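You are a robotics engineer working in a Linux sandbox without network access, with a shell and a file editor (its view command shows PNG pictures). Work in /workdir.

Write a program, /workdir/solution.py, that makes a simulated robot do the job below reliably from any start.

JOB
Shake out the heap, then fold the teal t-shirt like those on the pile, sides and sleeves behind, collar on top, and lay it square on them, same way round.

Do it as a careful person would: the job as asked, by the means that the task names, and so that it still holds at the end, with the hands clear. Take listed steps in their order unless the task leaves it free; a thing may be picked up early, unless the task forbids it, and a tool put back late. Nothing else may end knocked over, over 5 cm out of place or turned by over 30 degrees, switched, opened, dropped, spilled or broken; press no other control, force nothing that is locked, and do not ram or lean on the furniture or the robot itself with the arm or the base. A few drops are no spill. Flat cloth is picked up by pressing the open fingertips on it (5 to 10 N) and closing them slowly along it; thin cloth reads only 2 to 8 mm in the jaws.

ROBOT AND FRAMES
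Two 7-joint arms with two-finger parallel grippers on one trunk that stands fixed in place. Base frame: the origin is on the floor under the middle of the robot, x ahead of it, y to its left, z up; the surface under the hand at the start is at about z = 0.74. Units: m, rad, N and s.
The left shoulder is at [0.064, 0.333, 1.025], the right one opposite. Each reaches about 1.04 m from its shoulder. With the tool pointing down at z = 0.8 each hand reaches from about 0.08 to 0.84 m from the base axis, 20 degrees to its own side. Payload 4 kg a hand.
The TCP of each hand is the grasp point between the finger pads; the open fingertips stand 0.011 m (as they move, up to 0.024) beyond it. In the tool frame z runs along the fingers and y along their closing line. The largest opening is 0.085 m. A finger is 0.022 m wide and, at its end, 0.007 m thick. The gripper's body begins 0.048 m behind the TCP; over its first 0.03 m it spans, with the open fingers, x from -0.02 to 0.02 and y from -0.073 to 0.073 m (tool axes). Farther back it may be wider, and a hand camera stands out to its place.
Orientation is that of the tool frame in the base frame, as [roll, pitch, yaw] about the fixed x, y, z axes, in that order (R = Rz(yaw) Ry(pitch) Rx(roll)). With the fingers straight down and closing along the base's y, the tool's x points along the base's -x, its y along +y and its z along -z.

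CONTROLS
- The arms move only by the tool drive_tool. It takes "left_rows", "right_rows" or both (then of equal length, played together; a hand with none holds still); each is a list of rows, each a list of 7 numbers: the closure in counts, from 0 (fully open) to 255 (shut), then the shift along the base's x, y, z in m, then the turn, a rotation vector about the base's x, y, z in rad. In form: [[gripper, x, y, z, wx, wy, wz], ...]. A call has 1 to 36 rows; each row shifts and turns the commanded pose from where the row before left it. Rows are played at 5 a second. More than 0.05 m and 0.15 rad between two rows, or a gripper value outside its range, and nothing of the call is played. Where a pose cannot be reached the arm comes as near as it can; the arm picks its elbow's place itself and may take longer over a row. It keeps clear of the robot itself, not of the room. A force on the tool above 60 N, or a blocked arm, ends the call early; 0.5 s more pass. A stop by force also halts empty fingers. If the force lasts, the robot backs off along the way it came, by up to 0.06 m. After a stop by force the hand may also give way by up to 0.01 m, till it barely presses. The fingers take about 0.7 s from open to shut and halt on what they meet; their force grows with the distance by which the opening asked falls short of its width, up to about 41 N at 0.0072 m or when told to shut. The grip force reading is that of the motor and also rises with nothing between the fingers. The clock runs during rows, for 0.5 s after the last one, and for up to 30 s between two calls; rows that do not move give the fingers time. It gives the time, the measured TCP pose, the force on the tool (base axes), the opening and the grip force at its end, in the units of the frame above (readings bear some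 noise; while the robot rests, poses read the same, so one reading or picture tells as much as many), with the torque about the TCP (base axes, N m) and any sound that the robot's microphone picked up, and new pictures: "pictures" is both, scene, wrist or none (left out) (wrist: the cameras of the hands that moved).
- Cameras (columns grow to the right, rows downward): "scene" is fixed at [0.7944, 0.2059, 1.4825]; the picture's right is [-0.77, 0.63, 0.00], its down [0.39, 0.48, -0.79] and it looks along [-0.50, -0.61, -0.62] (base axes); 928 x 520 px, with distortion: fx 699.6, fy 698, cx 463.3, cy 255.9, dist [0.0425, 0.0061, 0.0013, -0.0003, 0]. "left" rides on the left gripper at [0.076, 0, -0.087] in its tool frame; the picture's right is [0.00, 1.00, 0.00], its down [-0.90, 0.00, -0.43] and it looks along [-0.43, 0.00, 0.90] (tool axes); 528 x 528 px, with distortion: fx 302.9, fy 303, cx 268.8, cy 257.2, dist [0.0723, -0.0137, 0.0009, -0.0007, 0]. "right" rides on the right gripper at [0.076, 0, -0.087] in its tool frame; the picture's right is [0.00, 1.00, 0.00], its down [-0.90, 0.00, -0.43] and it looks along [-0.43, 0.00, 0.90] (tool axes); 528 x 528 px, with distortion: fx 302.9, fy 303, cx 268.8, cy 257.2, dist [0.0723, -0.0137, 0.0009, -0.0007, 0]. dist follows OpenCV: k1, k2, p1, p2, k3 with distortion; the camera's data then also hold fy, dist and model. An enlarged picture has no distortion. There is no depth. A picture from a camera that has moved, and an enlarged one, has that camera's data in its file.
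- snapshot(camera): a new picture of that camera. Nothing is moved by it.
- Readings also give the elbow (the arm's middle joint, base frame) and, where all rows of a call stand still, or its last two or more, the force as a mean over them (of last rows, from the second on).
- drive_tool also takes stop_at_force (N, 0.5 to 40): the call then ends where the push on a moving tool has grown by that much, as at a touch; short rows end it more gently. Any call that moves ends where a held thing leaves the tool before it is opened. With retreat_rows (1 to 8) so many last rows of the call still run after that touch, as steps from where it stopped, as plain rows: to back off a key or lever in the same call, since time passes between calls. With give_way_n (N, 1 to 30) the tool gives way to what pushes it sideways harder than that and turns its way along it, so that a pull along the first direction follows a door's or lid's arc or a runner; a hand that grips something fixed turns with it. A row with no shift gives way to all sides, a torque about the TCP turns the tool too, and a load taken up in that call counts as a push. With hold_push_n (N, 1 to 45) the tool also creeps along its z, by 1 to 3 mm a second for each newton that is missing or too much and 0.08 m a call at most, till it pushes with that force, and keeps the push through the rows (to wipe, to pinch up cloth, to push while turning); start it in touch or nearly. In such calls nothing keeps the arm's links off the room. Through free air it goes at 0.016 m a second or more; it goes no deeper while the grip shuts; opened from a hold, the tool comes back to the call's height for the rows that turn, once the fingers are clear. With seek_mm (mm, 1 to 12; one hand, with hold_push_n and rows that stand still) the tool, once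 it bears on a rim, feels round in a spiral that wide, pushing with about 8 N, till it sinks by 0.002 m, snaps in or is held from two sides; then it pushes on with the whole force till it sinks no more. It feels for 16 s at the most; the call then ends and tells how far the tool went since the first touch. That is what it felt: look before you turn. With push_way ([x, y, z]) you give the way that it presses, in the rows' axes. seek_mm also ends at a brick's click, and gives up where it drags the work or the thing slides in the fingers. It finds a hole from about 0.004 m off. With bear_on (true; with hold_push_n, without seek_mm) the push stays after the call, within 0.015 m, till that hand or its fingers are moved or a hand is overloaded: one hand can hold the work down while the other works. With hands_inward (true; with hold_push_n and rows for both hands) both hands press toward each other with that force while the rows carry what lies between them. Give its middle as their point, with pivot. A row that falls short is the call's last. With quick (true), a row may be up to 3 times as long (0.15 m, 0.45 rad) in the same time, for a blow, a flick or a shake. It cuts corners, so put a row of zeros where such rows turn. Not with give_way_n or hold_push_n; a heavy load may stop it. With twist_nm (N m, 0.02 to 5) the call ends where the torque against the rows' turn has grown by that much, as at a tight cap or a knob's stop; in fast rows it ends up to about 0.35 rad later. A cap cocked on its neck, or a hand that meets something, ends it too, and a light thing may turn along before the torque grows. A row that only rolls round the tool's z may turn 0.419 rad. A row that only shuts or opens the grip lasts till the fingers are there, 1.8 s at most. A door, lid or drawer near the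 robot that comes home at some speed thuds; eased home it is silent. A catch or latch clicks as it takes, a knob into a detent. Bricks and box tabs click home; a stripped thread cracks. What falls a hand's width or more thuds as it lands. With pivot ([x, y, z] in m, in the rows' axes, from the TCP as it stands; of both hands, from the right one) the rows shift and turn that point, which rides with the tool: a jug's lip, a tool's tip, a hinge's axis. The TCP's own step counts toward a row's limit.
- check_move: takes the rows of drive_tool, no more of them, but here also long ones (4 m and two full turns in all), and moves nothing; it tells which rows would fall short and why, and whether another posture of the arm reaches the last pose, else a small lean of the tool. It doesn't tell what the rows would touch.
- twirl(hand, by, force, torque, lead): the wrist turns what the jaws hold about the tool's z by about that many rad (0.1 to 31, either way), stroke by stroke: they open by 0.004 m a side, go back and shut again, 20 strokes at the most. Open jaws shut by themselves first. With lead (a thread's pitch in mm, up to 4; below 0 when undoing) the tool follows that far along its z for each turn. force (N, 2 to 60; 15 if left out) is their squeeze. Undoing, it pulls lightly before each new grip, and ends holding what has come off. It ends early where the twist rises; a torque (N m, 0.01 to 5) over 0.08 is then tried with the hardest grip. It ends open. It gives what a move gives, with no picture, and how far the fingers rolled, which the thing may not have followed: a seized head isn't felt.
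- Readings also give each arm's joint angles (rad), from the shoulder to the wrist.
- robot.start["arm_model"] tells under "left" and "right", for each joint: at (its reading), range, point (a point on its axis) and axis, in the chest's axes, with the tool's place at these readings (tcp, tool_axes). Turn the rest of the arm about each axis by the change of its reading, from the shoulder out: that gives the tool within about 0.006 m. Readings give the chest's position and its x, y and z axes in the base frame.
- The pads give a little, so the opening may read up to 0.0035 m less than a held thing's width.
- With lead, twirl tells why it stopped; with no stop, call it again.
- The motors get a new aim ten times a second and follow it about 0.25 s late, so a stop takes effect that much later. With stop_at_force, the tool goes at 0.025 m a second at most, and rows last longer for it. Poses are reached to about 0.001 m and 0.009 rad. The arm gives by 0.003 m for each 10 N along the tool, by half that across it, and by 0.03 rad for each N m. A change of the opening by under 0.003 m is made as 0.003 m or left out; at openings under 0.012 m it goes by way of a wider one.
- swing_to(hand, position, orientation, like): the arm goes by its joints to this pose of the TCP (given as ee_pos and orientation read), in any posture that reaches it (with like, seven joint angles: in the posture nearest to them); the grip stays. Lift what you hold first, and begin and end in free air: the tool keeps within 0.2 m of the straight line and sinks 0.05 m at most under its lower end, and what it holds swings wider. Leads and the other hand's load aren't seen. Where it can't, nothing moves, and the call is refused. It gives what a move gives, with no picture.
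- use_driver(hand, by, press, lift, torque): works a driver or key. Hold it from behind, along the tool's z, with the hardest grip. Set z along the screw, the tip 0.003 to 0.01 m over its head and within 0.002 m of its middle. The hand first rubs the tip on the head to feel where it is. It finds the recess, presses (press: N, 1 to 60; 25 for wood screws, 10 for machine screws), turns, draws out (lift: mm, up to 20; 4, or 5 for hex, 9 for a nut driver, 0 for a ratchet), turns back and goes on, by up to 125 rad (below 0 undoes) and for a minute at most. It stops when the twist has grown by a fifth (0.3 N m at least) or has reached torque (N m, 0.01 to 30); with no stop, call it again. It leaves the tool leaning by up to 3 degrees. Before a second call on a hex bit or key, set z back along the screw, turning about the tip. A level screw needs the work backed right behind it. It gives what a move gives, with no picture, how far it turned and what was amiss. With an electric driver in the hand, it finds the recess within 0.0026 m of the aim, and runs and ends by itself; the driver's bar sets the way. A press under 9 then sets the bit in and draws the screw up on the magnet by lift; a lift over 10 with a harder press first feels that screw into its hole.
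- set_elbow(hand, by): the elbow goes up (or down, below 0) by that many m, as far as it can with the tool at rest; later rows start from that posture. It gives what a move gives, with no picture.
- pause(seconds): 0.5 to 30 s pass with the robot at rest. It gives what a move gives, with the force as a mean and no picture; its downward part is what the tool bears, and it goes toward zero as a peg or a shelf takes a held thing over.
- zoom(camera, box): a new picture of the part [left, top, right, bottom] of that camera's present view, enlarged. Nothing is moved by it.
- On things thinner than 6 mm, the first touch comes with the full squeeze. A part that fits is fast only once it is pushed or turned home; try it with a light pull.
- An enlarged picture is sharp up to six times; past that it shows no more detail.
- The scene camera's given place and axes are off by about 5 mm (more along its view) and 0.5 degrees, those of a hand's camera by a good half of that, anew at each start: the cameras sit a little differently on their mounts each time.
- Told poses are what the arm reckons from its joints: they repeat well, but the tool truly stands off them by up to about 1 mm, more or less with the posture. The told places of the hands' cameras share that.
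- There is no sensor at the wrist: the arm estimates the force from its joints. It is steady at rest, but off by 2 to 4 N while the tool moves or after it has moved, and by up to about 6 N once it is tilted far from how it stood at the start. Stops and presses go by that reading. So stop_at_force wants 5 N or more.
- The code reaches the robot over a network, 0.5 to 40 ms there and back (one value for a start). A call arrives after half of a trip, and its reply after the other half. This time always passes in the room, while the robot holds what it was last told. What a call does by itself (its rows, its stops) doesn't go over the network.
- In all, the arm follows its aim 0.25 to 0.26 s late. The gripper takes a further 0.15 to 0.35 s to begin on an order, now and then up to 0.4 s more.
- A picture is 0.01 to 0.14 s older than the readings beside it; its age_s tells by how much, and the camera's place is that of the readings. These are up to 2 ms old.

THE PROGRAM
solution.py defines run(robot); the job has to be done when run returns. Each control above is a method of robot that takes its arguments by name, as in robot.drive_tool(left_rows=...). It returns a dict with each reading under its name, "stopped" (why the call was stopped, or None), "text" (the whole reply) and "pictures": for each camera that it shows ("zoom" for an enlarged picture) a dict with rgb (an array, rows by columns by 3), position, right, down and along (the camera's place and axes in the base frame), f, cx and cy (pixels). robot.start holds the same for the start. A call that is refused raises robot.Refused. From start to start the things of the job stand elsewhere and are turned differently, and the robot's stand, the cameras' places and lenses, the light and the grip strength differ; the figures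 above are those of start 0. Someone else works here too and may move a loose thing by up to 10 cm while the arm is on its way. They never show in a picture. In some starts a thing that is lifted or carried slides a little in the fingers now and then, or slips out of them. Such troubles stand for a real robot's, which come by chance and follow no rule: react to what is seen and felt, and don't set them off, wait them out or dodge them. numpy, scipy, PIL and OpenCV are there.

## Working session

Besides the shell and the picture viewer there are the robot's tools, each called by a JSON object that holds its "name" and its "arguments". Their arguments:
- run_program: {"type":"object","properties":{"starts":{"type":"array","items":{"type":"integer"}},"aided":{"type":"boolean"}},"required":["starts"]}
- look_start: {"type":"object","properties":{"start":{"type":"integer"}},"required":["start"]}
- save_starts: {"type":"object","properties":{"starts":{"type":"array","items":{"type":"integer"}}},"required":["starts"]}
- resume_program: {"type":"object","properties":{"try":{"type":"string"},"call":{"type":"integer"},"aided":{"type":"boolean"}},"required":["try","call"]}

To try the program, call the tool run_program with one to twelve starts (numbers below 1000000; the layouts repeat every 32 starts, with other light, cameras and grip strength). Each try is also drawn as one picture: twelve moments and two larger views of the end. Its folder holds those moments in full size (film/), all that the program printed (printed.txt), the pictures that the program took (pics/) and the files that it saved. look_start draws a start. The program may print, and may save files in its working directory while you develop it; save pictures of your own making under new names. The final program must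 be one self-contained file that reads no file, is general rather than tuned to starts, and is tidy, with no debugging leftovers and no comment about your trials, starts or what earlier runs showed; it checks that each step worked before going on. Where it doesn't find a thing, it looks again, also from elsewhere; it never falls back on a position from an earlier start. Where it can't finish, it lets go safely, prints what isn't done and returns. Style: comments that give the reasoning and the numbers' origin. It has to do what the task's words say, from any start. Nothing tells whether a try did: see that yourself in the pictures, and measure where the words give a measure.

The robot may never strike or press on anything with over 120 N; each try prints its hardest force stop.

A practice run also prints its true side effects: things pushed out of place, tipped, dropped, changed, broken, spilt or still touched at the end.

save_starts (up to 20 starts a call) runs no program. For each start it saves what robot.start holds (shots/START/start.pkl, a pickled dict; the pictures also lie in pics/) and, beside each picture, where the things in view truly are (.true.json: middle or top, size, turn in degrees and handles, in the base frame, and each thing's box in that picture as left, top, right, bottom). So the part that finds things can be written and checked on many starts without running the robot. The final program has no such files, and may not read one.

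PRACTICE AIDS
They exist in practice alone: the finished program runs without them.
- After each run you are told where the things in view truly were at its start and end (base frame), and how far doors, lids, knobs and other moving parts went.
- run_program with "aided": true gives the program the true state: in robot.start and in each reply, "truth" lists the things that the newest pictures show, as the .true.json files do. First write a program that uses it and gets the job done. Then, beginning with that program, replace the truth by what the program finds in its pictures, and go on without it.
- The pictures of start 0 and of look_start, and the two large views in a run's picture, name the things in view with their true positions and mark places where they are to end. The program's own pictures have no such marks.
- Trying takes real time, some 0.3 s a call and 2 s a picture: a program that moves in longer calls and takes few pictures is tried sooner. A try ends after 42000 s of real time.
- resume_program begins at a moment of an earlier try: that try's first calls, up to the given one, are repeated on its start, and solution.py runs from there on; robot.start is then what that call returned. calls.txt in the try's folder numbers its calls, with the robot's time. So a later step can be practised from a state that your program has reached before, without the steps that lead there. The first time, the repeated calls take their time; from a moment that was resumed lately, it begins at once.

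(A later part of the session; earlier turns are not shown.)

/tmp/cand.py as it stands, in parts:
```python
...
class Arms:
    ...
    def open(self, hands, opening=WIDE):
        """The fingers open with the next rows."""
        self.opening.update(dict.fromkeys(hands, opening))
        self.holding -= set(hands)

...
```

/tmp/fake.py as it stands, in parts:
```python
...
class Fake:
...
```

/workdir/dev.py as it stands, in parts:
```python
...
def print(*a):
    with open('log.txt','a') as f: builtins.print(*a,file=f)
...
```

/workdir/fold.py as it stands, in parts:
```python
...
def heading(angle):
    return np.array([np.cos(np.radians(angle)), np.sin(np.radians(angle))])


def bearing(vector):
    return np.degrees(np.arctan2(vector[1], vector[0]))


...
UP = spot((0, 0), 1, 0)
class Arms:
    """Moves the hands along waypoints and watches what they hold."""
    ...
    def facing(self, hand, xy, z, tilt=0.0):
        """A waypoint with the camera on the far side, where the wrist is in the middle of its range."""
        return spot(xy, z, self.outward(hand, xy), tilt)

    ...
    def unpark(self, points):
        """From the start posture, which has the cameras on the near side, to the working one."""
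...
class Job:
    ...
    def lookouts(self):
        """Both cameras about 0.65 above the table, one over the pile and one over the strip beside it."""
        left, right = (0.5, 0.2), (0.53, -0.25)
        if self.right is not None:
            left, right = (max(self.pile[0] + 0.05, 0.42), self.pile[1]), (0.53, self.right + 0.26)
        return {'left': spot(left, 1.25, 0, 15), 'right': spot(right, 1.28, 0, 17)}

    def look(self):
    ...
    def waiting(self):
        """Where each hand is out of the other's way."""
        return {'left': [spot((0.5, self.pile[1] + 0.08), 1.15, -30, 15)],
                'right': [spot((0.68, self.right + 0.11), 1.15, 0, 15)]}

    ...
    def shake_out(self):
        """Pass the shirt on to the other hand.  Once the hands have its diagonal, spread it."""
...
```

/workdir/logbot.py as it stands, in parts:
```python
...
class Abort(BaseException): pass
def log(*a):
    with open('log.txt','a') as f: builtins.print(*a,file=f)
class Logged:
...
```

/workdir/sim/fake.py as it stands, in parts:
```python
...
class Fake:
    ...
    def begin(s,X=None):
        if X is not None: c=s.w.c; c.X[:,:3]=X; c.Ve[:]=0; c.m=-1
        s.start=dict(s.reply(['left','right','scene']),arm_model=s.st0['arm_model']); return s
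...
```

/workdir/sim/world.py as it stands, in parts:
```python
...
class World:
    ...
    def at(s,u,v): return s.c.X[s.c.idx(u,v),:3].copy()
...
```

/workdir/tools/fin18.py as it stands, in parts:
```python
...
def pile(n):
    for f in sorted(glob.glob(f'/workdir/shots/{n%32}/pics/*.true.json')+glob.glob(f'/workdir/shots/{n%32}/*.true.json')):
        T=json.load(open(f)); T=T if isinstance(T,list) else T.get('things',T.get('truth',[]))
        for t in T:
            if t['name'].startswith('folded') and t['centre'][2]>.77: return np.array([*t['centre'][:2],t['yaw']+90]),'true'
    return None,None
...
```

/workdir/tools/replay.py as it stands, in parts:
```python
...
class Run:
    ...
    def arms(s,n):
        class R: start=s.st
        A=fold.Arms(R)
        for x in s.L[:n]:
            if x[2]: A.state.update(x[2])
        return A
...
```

View /workdir/v/a.png

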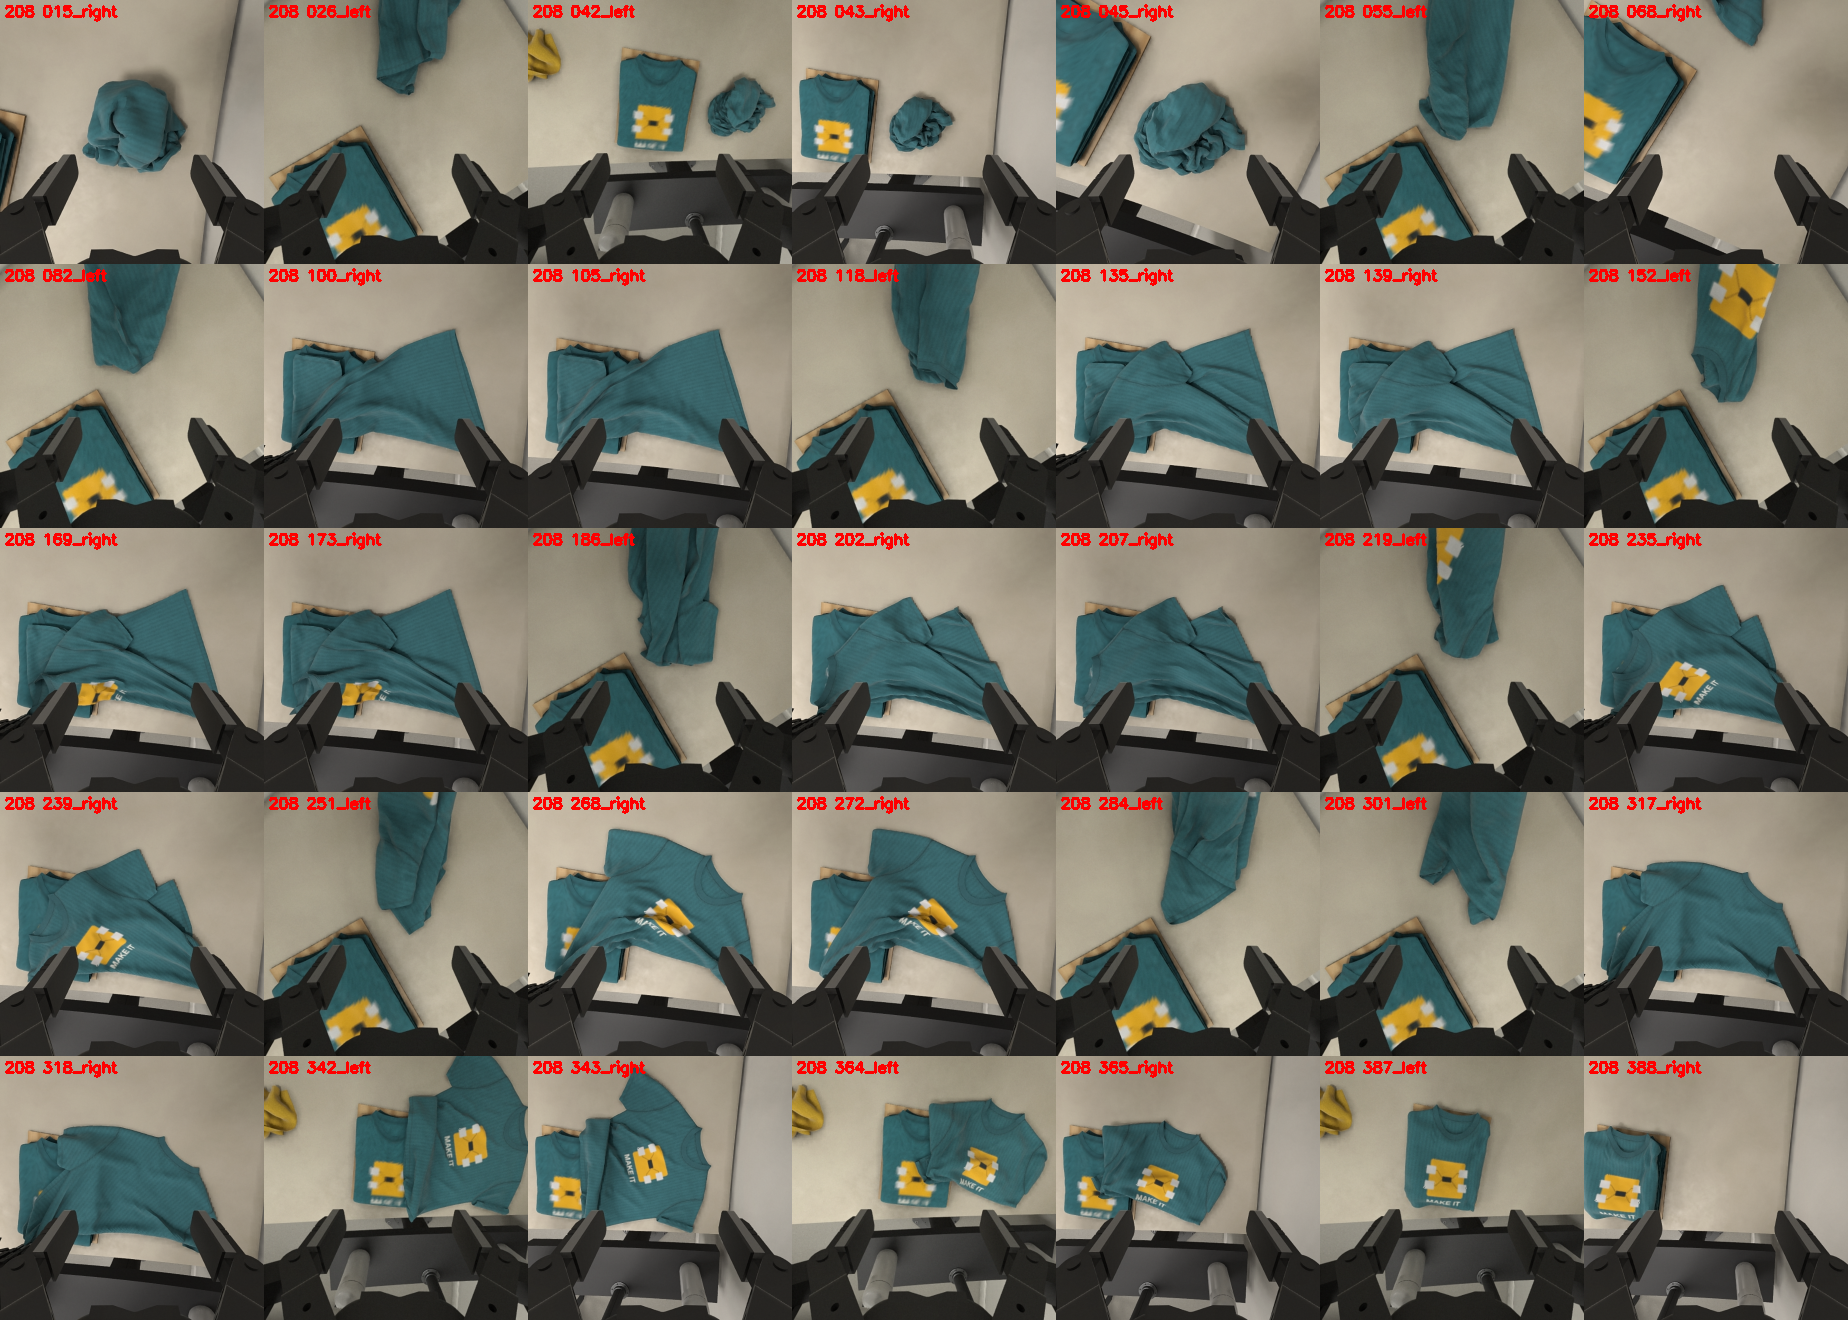

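View /workdir/v/b.png

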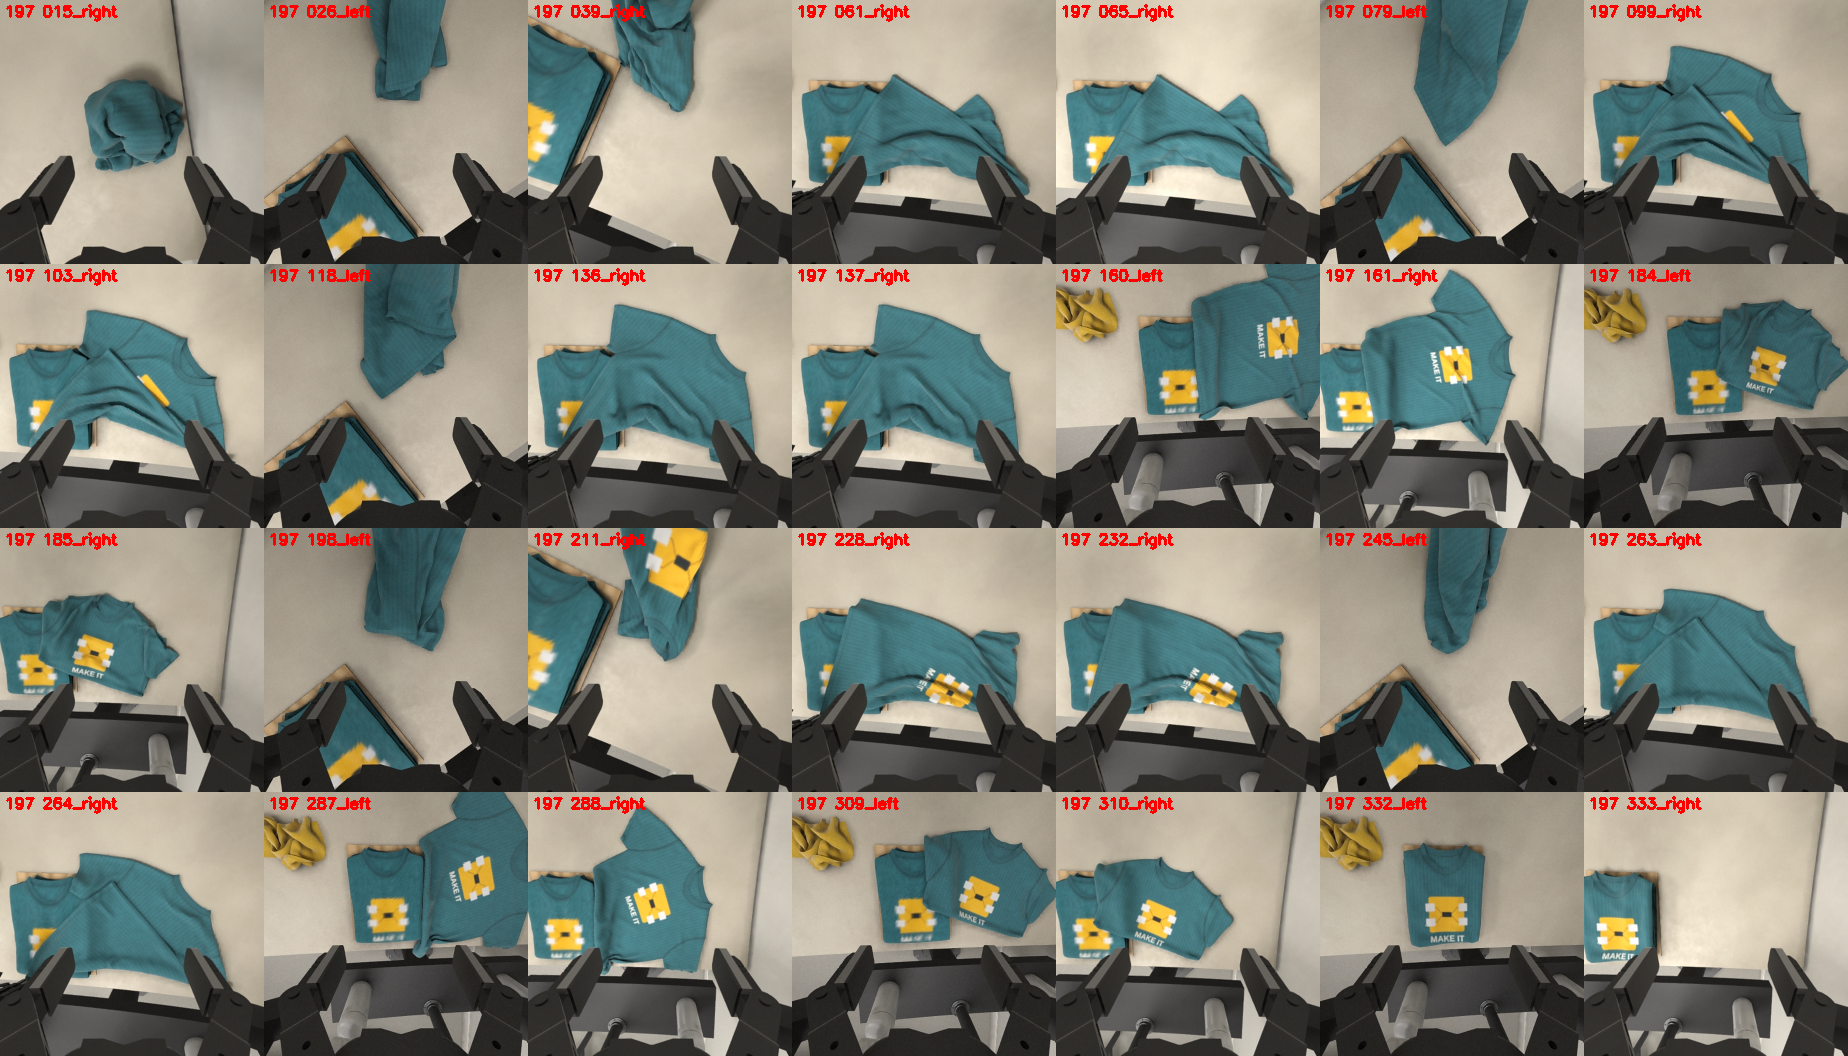

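```bash
cd /workdir; python - <<'E'
import glob
for d in sorted(glob.glob('runs/021_start*/calls.txt'))+sorted(glob.glob('runs/018_start*/calls.txt')):
    L=[l.split() for l in open(d)]; t=0; out=[]
    for i,l in enumerate(L):
        dt=float(l[1])-t; t=float(l[1])
        if dt>2.95 and l[3]=='drive_tool': out.append(f'{l[0]}:{dt:.1f}')
    print(d[5:17],len(L),' '.join(out))
E
ls -l --time-style=full-iso runs/021_start223/pics | tail -4; cat sim/fake.py
```

```text
021_start192 248 1:3.0 11:3.1 113:3.6 128:3.0
021_start197 290 1:3.1 155:3.3 157:3.4
021_start200 111 92:3.0
021_start203 110 11:3.0
021_start206 337 1:3.2 14:3.9 19:3.1 30:3.0 105:3.2 179:3.2 202:3.5 244:3.1 318:3.5
021_start208 342 11:3.0 322:3.3
021_start210 330 1:3.5 11:3.2 94:3.3 230:3.7 310:3.3
021_start213 113 93:3.1
021_start216 175 88:3.1 155:3.5
021_start219 109 90:3.0
018_start160 111 61:3.0
018_start162 112 
018_start167 109 
018_start170 334 181:3.0 203:3.2
018_start176 109 
018_start178 309 206:3.0
018_start183 131 
018_start185 108 37:3.0
018_start186 160 38:3.0 58:3.0
018_start188 113 14:3.0
018_start189 107 
018_start190 111 
-rw-r--r-- 1 agent agent    278 1970-01-01 00:00:00.000000000 +0000 156_left.json
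-rw-r--r-- 1 agent agent 405254 1970-01-01 00:00:00.000000000 +0000 156_left.png
-rw-r--r-- 1 agent agent    280 1970-01-01 00:00:00.000000000 +0000 157_right.json
-rw-r--r-- 1 agent agent 308462 1970-01-01 00:00:00.000000000 +0000 157_right.png
from world import *
from kin import Arm
class Refused(Exception): pass
WALL=[-0.6,-0.703,-0.54,-0.537,-0.585,-0.6,-0.545,-0.535,-0.597,-0.5,-0.497,-0.49,-0.535,-0.497,-0.6,-0.587,-0.502,-0.492,-0.6,-0.49,-0.495,-0.603,-0.593,-0.49,-0.5,-0.487,-0.54,-0.5,-0.54,-0.5,-0.492,-0.482]
NEAR=[min((.195,.243,.295),key=lambda e:abs(e-x-.005)) for x in[.22,.19,.245,.19,.20,.22,.21,.24,.20,.20,.29,.19,.24,.235,.21,.20,.24,.22,.19,.22,.27,.19,.20,.2,.25,.2,.25,.2,.22,.265,.2,.2]]
def seg(a,b,r):
    n=max(2,int(np.linalg.norm(b-a)/.025)); return np.c_[np.linspace(a,b,n),np.full(n,r)]
def spheres(A,q,w):
    p,R,P,_=A.fk(q,True); t=lambda *v:p+R@v
    L={'upper':seg(P[1],P[3],.05),'fore':seg(P[3],P[5],.045),'wrist':seg(P[5],t(0,0,-.1),.043),
       'cam':np.array([[*t(.082,0,-.1),.03],[*t(.058,.03,-.155),.02],[*t(.058,-.03,-.155),.02]]),
       'hand':np.array([[*t(0,g*(.031+w*.26),-.063),.02] for g in(-1,1)]),'tip':np.array([[*t(0,g*(w/2+.003),tipz(w)-.008-k),.008] for g in(-1,1) for k in(0,.025)])}
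    L['base']=seg(P[1]*[1,1,0]+[0,0,.76],P[1],.05); return L
class Fake:
    Refused=Refused
    def __init__(s,n,cloth=True,out='.',seed=0,slip=0,state=None,**k):
        st=pickle.load(open(f'/workdir/shots/{n%32}/start.pkl','rb')); s.rng=np.random.default_rng(seed+n); s.out=out; s.cloth=cloth; s.slip=slip
        T=[t for c in('left','right','scene') for t in json.load(open(f'/workdir/shots/{n%32}/pics/000_{c}.true.json'))['things']]
        f=[t for t in T if t['name'].startswith('folded') and t['centre'][2]>.77]; pile=(*f[0]['centre'][:2],np.radians(f[0]['yaw']+90)) if f else(NEAR[n%32]+.23,WALL[n%32]+.76,.05)
        s.w=w=World(WALL[n%32],NEAR[n%32],pile,**k); s.A={h:Arm(st,h) for h in w.H}; s.q={h:np.array(state[h+'_joint angles']) if state else s.A[h].at.copy() for h in w.H}; s.n=0; s.warn=[]; s.worst={}; s.k=0
        s.cam={}; s.cmd={}; s.F={h:0. for h in w.H}; s.lag={}; s.gq={h:[] for h in w.H}
        for h,H in w.H.items():
            H.p,H.R=s.A[h].fk(s.q[h]); s.cmd[h]=(H.p.copy(),H.R.copy()); s.lag[h]=[s.cmd[h]]*2; c=st['pictures'][h]; p0,R0=s.A[h].fk(s.A[h].at)
            s.cam[h]=(dict(c,rgb=None),R0.T@(c['position']-p0),{a:R0.T@c[a] for a in('right','down','along')},s.rng.normal(0,.0017,3),Rot.from_rotvec(s.rng.normal(0,.003,3)).as_matrix())
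        s.scene=dict(st['pictures']['scene'],rgb=None); w.arms=s.arm_boxes; s.heap=[t for t in T if t['name']=='teal t-shirt'][0]['centre']
        s.st0=st
    def begin(s,X=None):
        if X is not None: c=s.w.c; c.X[:,:3]=X; c.Ve[:]=0; c.m=-1
        s.start=dict(s.reply(['left','right','scene']),arm_model=s.st0['arm_model']); return s
    def arm_boxes(s):
        L=[]
        for h,A in s.A.items():
            p,R,P,_=A.fk(s.q[h],True)
            for a,b in((P[1]*[1,1,0]+[0,0,.74],P[1]),(P[1],P[3]),(P[3],P[5]),(P[5],p-.145*R[:,2])):
                z=(b-a)/np.linalg.norm(b-a); x=np.cross(z,[.1,.9,.2]); x/=np.linalg.norm(x); L.append(((a+b)/2,np.stack([x,np.cross(z,x),z],1),[.035,.035,np.linalg.norm(b-a)/2],(235,235,235)))
        return L
    def picture(s,n):
        if n=='scene': c=dict(s.scene); c['rgb']=render.draw(c,928,520,s.w,s.w.boxes())
        else:
            c,p,ax,dp,dR=s.cam[n]; H=s.w.H[n]; c=dict(c,position=H.p+H.R@p,**{a:H.R@v for a,v in ax.items()})
            c['rgb']=render.draw(dict(c,position=H.p+H.R@(p+dp),**{a:H.R@dR@v for a,v in ax.items()}),528,528,s.w,s.w.boxes())
        return c
    def reply(s,pics=(),stop=None):
        r={'time':round(s.w.t,1),'text':'','stopped':stop,'chest position':[0,0,1.0247],'chest axes':np.eye(3).tolist(),'pictures':{n:s.picture(n) for n in pics}}
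        for h,H in s.w.H.items():
            r.update({h+'_ee_pos':H.p.round(4).tolist(),h+'_orientation':Rot.from_matrix(H.R).as_euler('xyz').tolist(),h+'_joint angles':s.q[h].round(3).tolist(),
                      h+'_width':(H.read if H.shut else round(H.w,4)),h+'_contact_force':[0,0,round(s.F[h],1)],h+'_elbow':s.A[h].fk(s.q[h],True)[2][3].tolist()})
        if getattr(s,'aided',0): r['truth']=[dict(name='teal t-shirt',own_corners=[s.w.at(*p).round(3).tolist() for p in((-.23,0),(.23,0),(.36,.49),(-.36,.49))],neck=s.w.at(0,.641).round(3).tolist(),lies_open=0,top_z=0,centre=s.w.c.X[:,:3].mean(0).tolist())]
        return r
    def note(s,t):
        k,_,v=t.partition('='); v=float(v.split()[0]) if v else 0; big=any(w in k for w in('step','reach','long')); s.worst=getattr(s,'worst',{})
        if k not in s.worst or (v>s.worst[k][0])==big: s.worst[k]=(v,s.n)
        t=f'call {s.n}: {t}'
        if not any(x.split('=')[0]==t.split('=')[0] for x in s.warn): s.warn.append(t); open(s.out+'/warn.txt','a').write(t+'\n')
    def check(s):
        w=s.w; S={h:spheres(s.A[h],s.q[h],w.H[h].w) for h in s.A}
        for h,L in S.items():
            if s.q[h][1]<-0.35 and s.n>3: s.note(f'{h} q2 ={s.q[h][1]:.2f}')
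            e=L['upper'][-1,1]-w.wall
            if e<.115: s.note(f'{h} elbow wall ={e:.3f}')
            for k,b in L.items():
                if k=='base': continue
                sup=np.array([w.support(x) for x in b])
                for nm,d,lim in(('wall',b[:,1]-w.wall,.012),('back',w.back-b[:,0],.012),('table',b[:,2]-sup+(k=='tip'),.003),('pole',np.hypot(b[:,0]-.05,b[:,1])-.025,.02)):
                    if (d-b[:,3]).min()<lim: s.note(f'{h} {k} {nm} ={(d-b[:,3]).min():.3f}')
        for k,a in S['left'].items():
            for j,b in S['right'].items():
                d=(np.linalg.norm(a[:,None,:3]-b[:,:3],axis=2)-a[:,3:]-b[:,3]).min()
                if d<.025: s.note(f'left {k} right {j} ={d:.3f}')
    def solve(s,h,p,R):
        q,e=s.A[h].ik(p,R,s.q[h]); dq=abs(q-s.q[h]).max(); s.q[h]=q
        if dq>.45: s.note(f'{h} joint step ={dq:.2f}')
        if e>.002: s.note(f'{h} unreachable ={e:.3f} at {p.round(2)}'); return s.A[h].fk(q)
        return p,R
    def run(s,T,to,limit=60,push=None):
        w=s.w; N=max(1,round(T/.01)); A=dict(s.cmd); rv={h:Rot.from_matrix(t[1]@A[h][1].T).as_rotvec() for h,t in to.items()}
        for k in range(1,N+1):
            P={}
            for h,H in w.H.items():
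                if h in to: s.cmd[h]=(A[h][0]+(to[h][0]-A[h][0])*k/N,Rot.from_rotvec(rv[h]*k/N).as_matrix()@A[h][1] if abs(rv[h]).max()>1e-9 else A[h][1])
                x=s.cmd[h]
                for j in(0,1): y=s.lag[h][j]; x=s.lag[h][j]=(y[0]+(x[0]-y[0])*.12,y[1]+(x[1]-y[1])*.12)
                u,_,v=np.linalg.svd(x[1]); p,R=x[0].copy(),u@v; tips=[p+R@[0,g*H.w/2,tipz(H.w)] for g in(-1,1)]
                pen=max(w.support(t)+.002-t[2]+.011*abs(R[2,0]) for t in tips); s.F[h]=max(pen,0)*3300; p[2]+=max(pen,0); P[h]=(p,R)
                if push and h in push[0] and (H.aim>=H.w or s.F[h]>push[1]):
                    d=np.array([0,0,np.clip((s.F[h]-push[1])*.002,-.016,.03)*.01]); A[h]=(A[h][0]+d,A[h][1]); s.cmd[h]=(s.cmd[h][0]+d,s.cmd[h][1]); s.lag[h]=[(a+d,b) for a,b in s.lag[h]]; s.crept[h]=s.crept[h]+d
                    if h in to: to[h]=(to[h][0]+d,to[h][1])
                while s.gq[h] and s.gq[h][0][0]<=w.t: H.aim=s.gq[h].pop(0)[1]
            if s.cloth: w.tick(P)
            else:
                w.t+=.01
                for h,H in w.H.items(): H.p,H.R=P[h]; H.w+=np.clip(H.aim-H.w,-.001,.001); H.shut=H.w<.001; H.read=.0048
            if limit<20 and len(to)==2 and all(len(H.held) for H in w.H.values()):
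                a,b=(H.held for H in w.H.values()); X=w.c.X[:,:3]; U=w.c.U
                if (np.linalg.norm(X[a][:,None]-X[b],axis=2)/np.linalg.norm(U[a][:,None]-U[b],axis=2).clip(.05)).max()>1.025: s.F['left']=99
            if max(s.F.values())>limit:
                for h,H in w.H.items(): s.cmd[h]=(H.p-[0,0,min(s.F[h],4)/3300],H.R); s.lag[h]=[s.cmd[h]]*2
                return True
    def done(s,pics,stop=None):
        if s.cloth and getattr(s,'filming',0): s.w.shot('side' if max(H.p[2]*(len(H.held)>0) for H in s.w.H.values())>1.0 else 'top',f'#{s.n}')
        return s.reply(pics,stop)
    def drive_tool(s,left_rows=None,right_rows=None,pictures='none',quick=False,stop_at_force=None,hold_push_n=None,push_way=None):
        s.n+=1; rows={h:np.array(r,float) for h,r in(('left',left_rows),('right',right_rows)) if r is not None}; m=3 if quick else 1; n=len(next(iter(rows.values()))); stop=None; w=s.w
        for r in rows.values():
            if len(r)!=n or not 1<=n<=36 or np.linalg.norm(r[:,1:4],axis=1).max()>.05*m or np.linalg.norm(r[:,4:],axis=1).max()>.42*m or r[:,0].min()<0 or r[:,0].max()>255 or not np.isfinite(r).all(): raise ValueError('bad rows')
        push=hold_push_n and(list(rows),hold_push_n); aim={h:s.cmd[h] for h in rows}; s.crept={h:np.zeros(3) for h in rows}; t0=w.t; had={h:len(H.held) for h,H in w.H.items()}
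        for i in range(n):
            to={}; T=.2
            for h,r in rows.items():
                aim[h]=(aim[h][0]+r[i,1:4],Rot.from_rotvec(r[i,4:]).as_matrix()@aim[h][1]); to[h]=s.solve(h,aim[h][0]+s.crept[h],aim[h][1]); g=.085*(1-r[i,0]/255); H=w.H[h]
                last=s.gq[h][-1][1] if s.gq[h] else H.aim
                if abs(g-last)>1e-4:
                    s.gq[h].append((w.t+.25,g))
                    if not any(x[i,1:].any() for x in rows.values()): T=max(T,.45+abs(g-H.w)/.1)
                if stop_at_force: T=max(T,np.linalg.norm(r[i,1:4])/.025)
            s.check()
            if s.run(T,to,stop_at_force or 60,push):
                stop='the force on the tool changed by as much as was asked' if stop_at_force else 'the force on the tool passed its limit at 60 N'
                if not stop_at_force: s.note('60 N stop')
                break
            for h,H in w.H.items():
                if len(H.held) and H.p[2]>.85 and s.rng.random()<s.slip: H.held=H.held[:0]; H.read=0.; stop=f'stopped in row {i} ({h} hand): the held thing left the tool'; s.note('slip')
            if stop: break
        s.run(.5,{},push=push)
        for h in rows: s.q[h]=s.A[h].ik(*s.cmd[h],s.q[h])[0]
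        if w.t-t0>3.1 and s.n>3: s.note(f'long call ={w.t-t0:.1f}')
        return s.done({'none':[],'scene':['scene'],'wrist':list(rows),'both':list(rows)+['scene']}[pictures],stop)
    def swing_to(s,hand,position,orientation,like=None):
        s.n+=1; q0=s.q[hand]; q,e=s.A[hand].ik(np.array(position),Rot.from_euler('xyz',orientation).as_matrix(),q0 if like is None else like,200)
        if e>.003: s.note('swing refused'); raise Refused('no posture')
        for k in range(1,13): s.q[hand]=q0+(q-q0)*k/12; s.check(); s.run(.2,{hand:s.A[hand].fk(s.q[hand])})
        s.run(.5,{}); return s.done([])
    def pause(s,seconds): s.n+=1; s.run(seconds,{}); return s.done([])
    def snapshot(s,camera): s.n+=1; return s.reply([camera])
if __name__=='__main__':
    for run,n in(('008_start11',11),('008_start24',24),('007_start20',20)):
        f=Fake(n,False,'/tmp'); L=pickle.load(open(f'/workdir/runs/{run}/log.pkl','rb'))
        for i,(name,k,r) in enumerate(L):
            k=dict(k); k.pop('pictures',0); getattr(f,name)(**k)
            print(i+1,*[f"{np.round(r[h+'_joint angles'],2)[[0,1,2,4]]} {f.q[h][[0,1,2,4]].round(2)} |" for h in f.q],r['time'])
            for h in f.q: f.q[h]=np.array(r[h+'_joint angles']); f.cmd[h]=f.A[h].fk(f.q[h]); f.lag[h]=[f.cmd[h]]*2
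        print(*f.warn,sep='\n')
```

```bash
cd /workdir; cat logbot.py resumed.py exp4.py exp5.py
```

```text
"""development only: a robot proxy that logs every call and adds scene pictures"""
import numpy as np, time, pickle, os, builtins, traceback, sys
class Abort(BaseException): pass
def log(*a):
    with open('log.txt','a') as f: builtins.print(*a,file=f)
class Logged:
    def __init__(s,robot,wall_limit=9000,scene=True):
        s.r=robot; s.start=robot.start; s.Refused=robot.Refused; s.n=0; s.t0=time.time(); s.L=[]; s.limit=wall_limit; s.scene=scene; s.T=None
    def __getattr__(s,name):
        def call(**k):
            if time.time()-s.t0>s.limit: raise Abort('wall time')
            where='<'.join(f.name for f in traceback.extract_stack()[::-1] if f.filename.endswith(('fold.py','solution.py')) and f.name not in('call','drive','run','<listcomp>','<dictcomp>'))
            if name=='drive_tool' and s.scene: k.setdefault('pictures','scene')
            s.n+=1; t=time.time()
            try: r=getattr(s.r,name)(**k)
            except s.Refused as e: log(f'#{s.n} {name} {where} REFUSED {e}'); s.L.append((name,k,None,where)); raise
            s.L.append((name,k,{a:b for a,b in r.items() if a!='pictures'},where)); pickle.dump(s.L,open('log.pkl','wb'))
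            n=len(k.get('left_rows',k.get('right_rows',[])))
            log(f"#{s.n} {name}[{n}] {where} t={r.get('time')} wall={time.time()-s.t0:.0f}(+{time.time()-t:.0f}) stop={r.get('stopped')}")
            if name not in('snapshot','zoom'):
                for h in('left','right'):
                    if name=='drive_tool' and h+'_rows' not in k and r[h+'_width']>0.02: continue
                    log('   ',h[0],r[h+'_ee_pos'],'w',r[h+'_width'],'F',r[h+'_contact_force'],'q',np.round(r[h+'_joint angles'],2).tolist(),'e',np.round(r[h+'_elbow'],2).tolist())
                for l in r['text'].split('\n'):
                    if (':' not in l or l.split(':')[0] not in r) and 'allow a turn' not in l and l.strip() and 'picture' not in l: log('    >',l[:240])
            for t in r.get('truth',[]):
                if t['name']=='teal t-shirt': s.T=t; log('    T',t.get('own_corners'),t.get('neck'),t.get('lies_open'),t.get('top_z'))
            return r
        return call
def start_number(): return int(os.getcwd().split('start')[-1].split('_')[0])
"""development only: set up a Job as it stood at call 89 of try 018_start160"""
import sys; sys.path[:0]=['/workdir','/workdir/tools']
import numpy as np, pickle, json, cv2, traceback, shutil
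import fold, logbot, devrun
from fold import *
from logbot import log
fold.print=log
def pic(f):
    j=json.load(open(f[:-4]+'.json')); j['rgb']=cv2.imread(f)[...,::-1].copy()
    for k in('position','right','down','along'): j[k]=np.array(j[k])
    return j
def setup(robot,cls=Job,limit=4000,d='/workdir/runs/018_start160',first=6):
    R=logbot.Logged(robot,limit); st=pickle.load(open('/workdir/shots/%d/start.pkl'%(int(d.split('start')[-1])%32),'rb'))
    log('start keys',list(robot.start)); R.start=dict(st,**{k:v for k,v in robot.start.items() if k!='pictures'})
    job=cls(R); P=[Photo(pic(f'{d}/pics/{first:03d}_left.png'),[]),Photo(pic(f'{d}/pics/{first+1:03d}_right.png'),[])]
    job.pile=find_pile(P,None); job.wall=find_wall(P[1],job.pile); job.right=max(job.wall,job.pile[1]-.7); job.near=max(.26,job.pile[0]-.17)
    job.arms.at=dict(job.lookouts()); log('pile',job.pile,job.wall,[job.arms.tip(h) for h in HANDS],job.arms.at)
    job.take_photos(); job.pile=find_pile(job.photos,job.pile)
    return job
def halved(job):
    single=TopView(job.photos[1:2],TABLE+.006); return single,job.squared_up(single,job.halved_pose(single))
from resumed import *
PRE=15
def run(robot):
    try: main(robot)
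    except (Exception,logbot.Abort): log(traceback.format_exc())
def main(robot,job=None):
    job=job or setup(robot); arms=job.arms; view,pose=halved(job)
    fold_=-view.extent(placed(pose,(0,-SIDE_FOLD)),pose[2]+180)
    holds={'left':fold_+.025,'right':min(2*fold_-HEM-.02,.16)}
    job.pinch({h:spot(placed(pose,(x,-SIDE_FOLD)),TABLE+.003,pose[2],0,PRE*(h=='left')) for h,x in holds.items()},FOLD_OPENING)
    def follow(frames,pitch=0,stretch=0,dz=0,rp=0):
        arms.move({h:[spot(placed(f,(x-stretch*(h=='left'),y)),z+dz*(h=='left'),f[2],min(60*(z-PILE_TOP),14)*(h=='left'),pitch+PRE*max(1-60*(z-PILE_TOP)/14,0) if h=='left' else rp) for f,y,z in frames] for h,x in holds.items()})
    pleat=FOLD_OPENING/2; hang=SIDE_FOLD+SLEEVE_TIP[1]-pleat; top=PILE_TOP+.006
    pile=np.append(placed(job.pile,((FOLD_EDGE-fold_)/2,-.005)),job.pile[2]-1); between=(pose+pile)/2+[.05,0,0]; landing=2*SIDE_FOLD-SLEEVE_TIP[1]+.01
    show=(pose+[.05,0,0],.0,TABLE+hang+.02)
    follow([(pose,-SIDE_FOLD+.02,TABLE+.15),(pose+[.05,0,0],-.02,TABLE+.33),show])
    def test(name,**k):
        log('TEST',name)
        try: follow([show],**k)
        except Setback as e: log('SETBACK',e)
        arms.still(HANDS,3)
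    test('base'); test('pitch+10',pitch=10); test('pitch+20',pitch=20); test('pitch+10 stretch6',pitch=10,stretch=.006); test('pitch+10 left low',pitch=10,dz=-.02)
    test('base'); test('stretch4',stretch=.004)
    k=dict(stretch=.003)
    follow([(between,landing,top+hang+.04),(pile,landing,top+hang+.04)],**k); arms.call('pause',seconds=.5)
    follow([(pile,landing,top+hang-.02),(pile,.06,top+hang-.11),(pile,SIDE_FOLD+OVERLAY,top+.235)],**k)
    follow([(pile,.07,top+.18),(pile,-SIDE_FOLD+pleat+.03,top+.06),(pile,-SIDE_FOLD+pleat,top+.02)])
    job.on_pile=True; arms.release(HANDS); job.look(); log('FLAW',job.flaw()); devrun.inspect(job)
"""development only: ask check_move whether the leaning pinch is reachable; the cloth is not touched"""
import sys; sys.path.insert(0,'/workdir')
import numpy as np, fold
from fold import *
from logbot import log
fold.print=log
def run(robot):
    j=Job(robot); j.survey(); j.look(); a=j.arms; log('pile',j.pile.round(3),round(j.right,3))
    for turn,edge,dx,dy in ((-17.,-.12,0,0),(-24.,-.1,0,0),(-14.,-.13,-.02,-.02)):
        pose=np.r_[np.array([max(j.near+.03,.31)+dx,j.right+.265+dy])+.205*heading(70)+.113*heading(-20),turn]
        holds={'left':edge+.025,'right':min(2*edge-HEM-.02,.16)}
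        for pitch in (0,12,20,28):
            rows={}
            for h,x in holds.items():
                end=spot(placed(pose,(x,-SIDE_FOLD)),TABLE+.006,pose[2],pitch=pitch*(h=='left'))
                rows[h+'_rows']=a.rows(h,list(np.linspace(a.at[h],end+.08*UP,9)[1:])+[end+.04*UP,end])
            r=robot.check_move(**rows); log(turn,edge,pitch,r['text'].replace('\n',' | ')[:260])
```

```bash
cd /workdir; cat > loop.py <<'E'
"""development only: repeated shaking-out passes without cloth, logging how near the right elbow comes to the wall"""
import sys; sys.path.insert(0,'/workdir')
import numpy as np, fold, logbot
from fold import *
from logbot import log
def loop(robot,FLOOR=.91,survey=None,passes=8,tips=((.46,.21),),abort=.075):
    fold.print=log; gaps=[]
    class A(Arms):
        def check_hold(s): pass
        def call(s,name,**k):
            r=Arms.call(s,name,**k)
            if j.wall is not None:
                gaps.append(s.state['right_elbow'][1]-j.wall)
                if gaps[-1]<abort: raise logbot.Abort('elbow')
            return r
        def move(s,paths,speed=.25,most_rows=6):
            paths={h:[np.r_[p[:2],max(p[2],FLOOR),p[3:]] for p in P] for h,P in paths.items()}
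            try: Arms.move(s,paths,speed,most_rows)
            except Setback as e: log('SETBACK',e)
        def photo(s,hand,picture=None): return Arms.photo(s,hand) if j.pile is None else None
        def pinch(s,targets,opening,unsure=0): s.opening.update(dict.fromkeys(targets,opening)); s.move({h:[p+.09*UP,p] for h,p in targets.items()},.4); s.holding|=set(targets)
    class V:
        def hide(s,c): return s
        def shows_print(s): return True
    class J(Job):
        def shirt_view(s,*a): return V()
        def free_sleeve(s,v): return None
        def tip_hold(s,view,direction,inset):
            b=bearing(direction); a=s.arms
            if abs(b+35)<1 or 0<=b<=46:
                s.k+=1; dx,dy=tips[s.k%len(tips)]; return np.array([max(s.near+.02,s.pile[0]-.11)+dx,s.right+dy])
            if 'right' in a.holding: return a.at['right'][:2]+direction*.37
            if 'left' in a.holding: return a.at['left'][:2]+direction*.37
            return np.array([.56,s.right+.44])
    j=J(robot); j.arms=a=A(robot); j.k=0
    if survey: survey(j)
    else: j.survey()
    j.look(); y=j.right; out=[]
    a.move({**j.waiting(),'right':[a.facing('right',(.55,y+.16),z,t) for z,t in((1.02,20),(.82,0))]},.4); a.holding={'right'}; j.hang=.56
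    try:
        for i in range(passes+1):
            gaps.clear(); j.shake_out(); out.append(f"{min(gaps):.3f}/{np.round(a.state['right_joint angles'][2],1)},{np.round(a.state['left_joint angles'][2],1)}"); log('PASS',out[-1])
    except logbot.Abort: out.append(f'abort {gaps[-1]:.3f}'); log('PASS',out[-1])
    return out
E
cat > sim/looptest.py <<'E'
import sys; sys.path.insert(0,'/workdir')
from fake import *
import loop, fold, logbot, os
from multiprocessing import Pool
TIPS={'hem':((.46,.21),),'sleeve':((.45,.52),),'near':((.3,.1),),'mix':((.46,.21),(.45,.52),(.3,.1))}[sys.argv[1]]
def job(n):
    out=f'/tmp/loop{n}'; os.makedirs(out,exist_ok=True); os.chdir(out); open('log.txt','w'); f=Fake(n,False,out); f.picture=lambda n:dict(rgb=np.ones((8,8,3)),position=np.ones(3),cx=1,cy=1,f=1); f.begin()
    def survey(j):
        j.arms.unpark(j.lookouts()); p=f.w.pile; j.pile=np.r_[p[:2]-.06*fold.heading(np.degrees(p[2])),np.degrees(p[2])]; j.wall=f.w.wall; j.right=max(j.wall,j.pile[1]-.7); j.near=max(.26,j.pile[0]-.17)
    R=logbot.Logged(f,1e9,False); o=loop.loop(R,0,survey=survey,tips=TIPS,abort=-1)
    W={i+1:x[3].split('<loop')[0].split('<')[-2:] for i,x in enumerate(R.L)}
    print(n,f.w.wall,*o,'; '.join(f'{k}{v[0]}({v[1]} {W[v[1]]})' for k,v in f.worst.items() if 'step' not in k),[l for l in open('log.txt') if l.startswith('S')],flush=True)
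with Pool(2) as p: p.map(job,[int(a) for a in sys.argv[2:]] or range(32),1)
E
cd sim; time timeout 500 python looptest.py hem 16 31 0 11; timeout 300 python looptest.py sleeve 16 31
```

```text
16 -0.502 0.149/-0.0,-0.2 0.119/-0.2,-0.1 0.109/-0.3,-0.2 0.096/-0.4,-0.3 0.079/-0.5,-0.4 0.055/-0.7,-0.6 0.030/-0.7,-0.8 0.009/-0.8,-1.0 -0.007/-0.8,-1.2 right elbow wall -0.007(181 ['lay', 'shake_out']); right upper wall -0.057(181 ['lay', 'shake_out']); right fore wall -0.052(181 ['lay', 'shake_out']) []
31 -0.482 0.167/-0.1,-0.1 0.147/-0.2,-0.0 0.140/-0.3,-0.2 0.128/-0.4,-0.4 0.112/-0.5,-0.6 0.090/-0.7,-0.9 0.063/-0.8,-1.1 0.036/-0.8,-1.3 0.019/-0.9,-1.3 right elbow wall 0.019(180 ['lay', 'shake_out']); right upper wall -0.031(180 ['lay', 'shake_out']); right fore wall -0.026(180 ['lay', 'shake_out']) []
11 -0.49 0.142/-0.0,-0.1 0.113/-0.2,-0.1 0.101/-0.4,-0.1 0.083/-0.5,-0.2 0.059/-0.7,-0.3 0.027/-0.8,-0.4 -0.000/-0.8,-0.5 -0.012/-0.8,-0.7 -0.017/-0.9,-0.8 right elbow wall -0.017(180 ['lay', 'shake_out']); right upper wall -0.067(180 ['lay', 'shake_out']); right fore wall -0.062(180 ['lay', 'shake_out']) []
0 -0.6 0.221/-0.0,-0.2 0.179/-0.2,-0.1 0.165/-0.4,-0.1 0.144/-0.5,-0.1 0.118/-0.7,-0.1 0.091/-0.8,-0.1 0.073/-0.8,-0.1 0.064/-0.8,-0.1 0.059/-0.8,-0.1 right elbow wall 0.059(190 ['take_sleeve', 'shake_out']); right upper wall 0.009(190 ['take_sleeve', 'shake_out']) []
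16 -0.502 0.149/-0.0,-0.2 0.119/-0.3,-0.1 0.108/-0.4,-0.2 0.093/-0.5,-0.3 0.073/-0.6,-0.4 0.046/-0.7,-0.6 0.020/-0.8,-0.8 -0.000/-0.9,-1.0 -0.014/-0.9,-1.2 right elbow wall -0.015(181 ['lay', 'shake_out']); right upper wall -0.065(181 ['lay', 'shake_out']); right fore wall -0.06(181 ['lay', 'shake_out']) []
31 -0.482 0.167/-0.1,-0.1 0.147/-0.3,-0.0 0.139/-0.4,-0.2 0.124/-0.5,-0.4 0.104/-0.6,-0.6 0.077/-0.8,-0.9 0.047/-0.8,-1.1 0.024/-0.9,-1.3 0.013/-0.9,-1.3 right elbow wall 0.012(180 ['lay', 'shake_out']); right upper wall -0.038(180 ['lay', 'shake_out']); right fore wall -0.033(180 ['lay', 'shake_out']) []
real	1m6.888s
user	2m5.948s
sys	0m1.139s
```

```bash
cd /workdir; cat tools/fin18.py; for s in 192 195 200 203 206 210 213 216 219; do echo $s $(ls runs/021_start$s/pics | grep png | sed 's/.png//; s/_left/L/; s/_right/R/' | tail -n +4 | tr '\n' ' '); done; ls runs/018_start160 runs/018_start176
```

```text
# last picture of the left camera, rectified into the axes of the pile as it truly stood (same layout's saved start)
from replay import *
import re
def pic(f):
    j=json.load(open(f[:-4]+'.json')); j['rgb']=cv2.imread(f)[...,::-1].copy()
    for k in('position','right','down','along'): j[k]=np.array(j[k])
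    return j
def pile(n):
    for f in sorted(glob.glob(f'/workdir/shots/{n%32}/pics/*.true.json')+glob.glob(f'/workdir/shots/{n%32}/*.true.json')):
        T=json.load(open(f)); T=T if isinstance(T,list) else T.get('things',T.get('truth',[]))
        for t in T:
            if t['name'].startswith('folded') and t['centre'][2]>.77: return np.array([*t['centre'][:2],t['yaw']+90]),'true'
    return None,None
if __name__=='__main__':
    k=1300; ims=[]
    for n in map(int,sys.argv[2:]):
        d=f'/workdir/runs/{sys.argv[1]}_start{n}'; F=sorted(glob.glob(d+'/pics/*_left.png')); pose,src=pile(n)
        seen=next(p for f in F[1:5] if (p:=fold.find_pile([fold.Photo(pic(f),[])],None)) is not None); seen=np.r_[fold.placed(seen,(.068,0)),seen[2]]
        print(n,None if pose is None else pose.round(3),seen.round(3))
        if pose is None: pose,src=seen,'seen'
        g=np.stack(np.meshgrid(np.arange(.25,-.25,-1/k),np.arange(.21,-.21,-1/k),indexing='ij'),-1); W=np.dstack([fold.placed(pose,g),np.full(g.shape[:2],.8)])
        ph=fold.Photo(pic(F[-1]),[]); u,v=fold.project(ph.picture,W); im=cv2.remap(np.clip(ph.rgb*1.3,0,255).astype(np.uint8)[...,::-1].copy(),u,v,cv2.INTER_CUBIC)
        P=lambda q:(int(round((.21-q[1])*k)),int(round((.25-q[0])*k)))
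        for m,c in((0,(0,0,255)),(.025,(0,200,0)),(-.025,(0,200,0))): cv2.rectangle(im,P((.186+m,.143+m)),P((-.186-m,-.143-m)),c,1)
        cv2.putText(im,f'{n} {src}',(3,18),0,.6,(0,0,255),2); ims.append(im)
    sheet(ims,3)
192 006L 007R 011L 012R 015R 028L 040R 060R 061R 087L 088R 111L 112R 134L 135R 151L 162R 180R 184R 198L 217R 218R 242L 243R 265L 266R 287L 288R
195 006L 007R 011L 012R 015R 026L 040R 061R 062R 088L 089R 112L 113R 136L 137R 151L
200 006L 007R 011L 012R 015R 027L 040R 061R 062R 088L 089R 114L 115R 137L 138R
203 006L 007R 011L 012R 015R 025L 039R 059R 060R 086L 087R 110L 111R 135L 136R
206 006L 007R 011L 012R 015R 027L 041R 063R 067R 084L 103R 104R 128L 129R 131R 147L 165R 166R 189L 190R 211L 212R 234L 235R 249L 260R 278R 283R 297L 314R 315R 337L 338R 361L 362R 382L 383R
210 006L 007R 011L 012R 015R 027L 040R 060R 061R 087L 088R 112L 113R 128L 140R 158R 162R 177L 195R 196R 218L 219R 240L 241R 263L 264R 279L 290R 307R 308R 329L 330R 352L 353R 374L 375R
213 006L 007R 011L 012R 015R 028L 042R 062R 063R 089L 090R 115L 116R 139L 140R
216 006L 007R 009L 010R 015L 016R 018R 030L 044R 064R 069R 083L 101R 106R 120L 138R 139R 162L 163R 184L 185R 208L 209R
219 006L 007R 012L 013R 015R 027L 039R 060R 061R 086L 087R 110L 111R 134L 135R
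runs/018_start160:
calls.txt
film.png
printed.txt
solution.py

runs/018_start176:
calls.txt
film.png
printed.txt
solution.py
```

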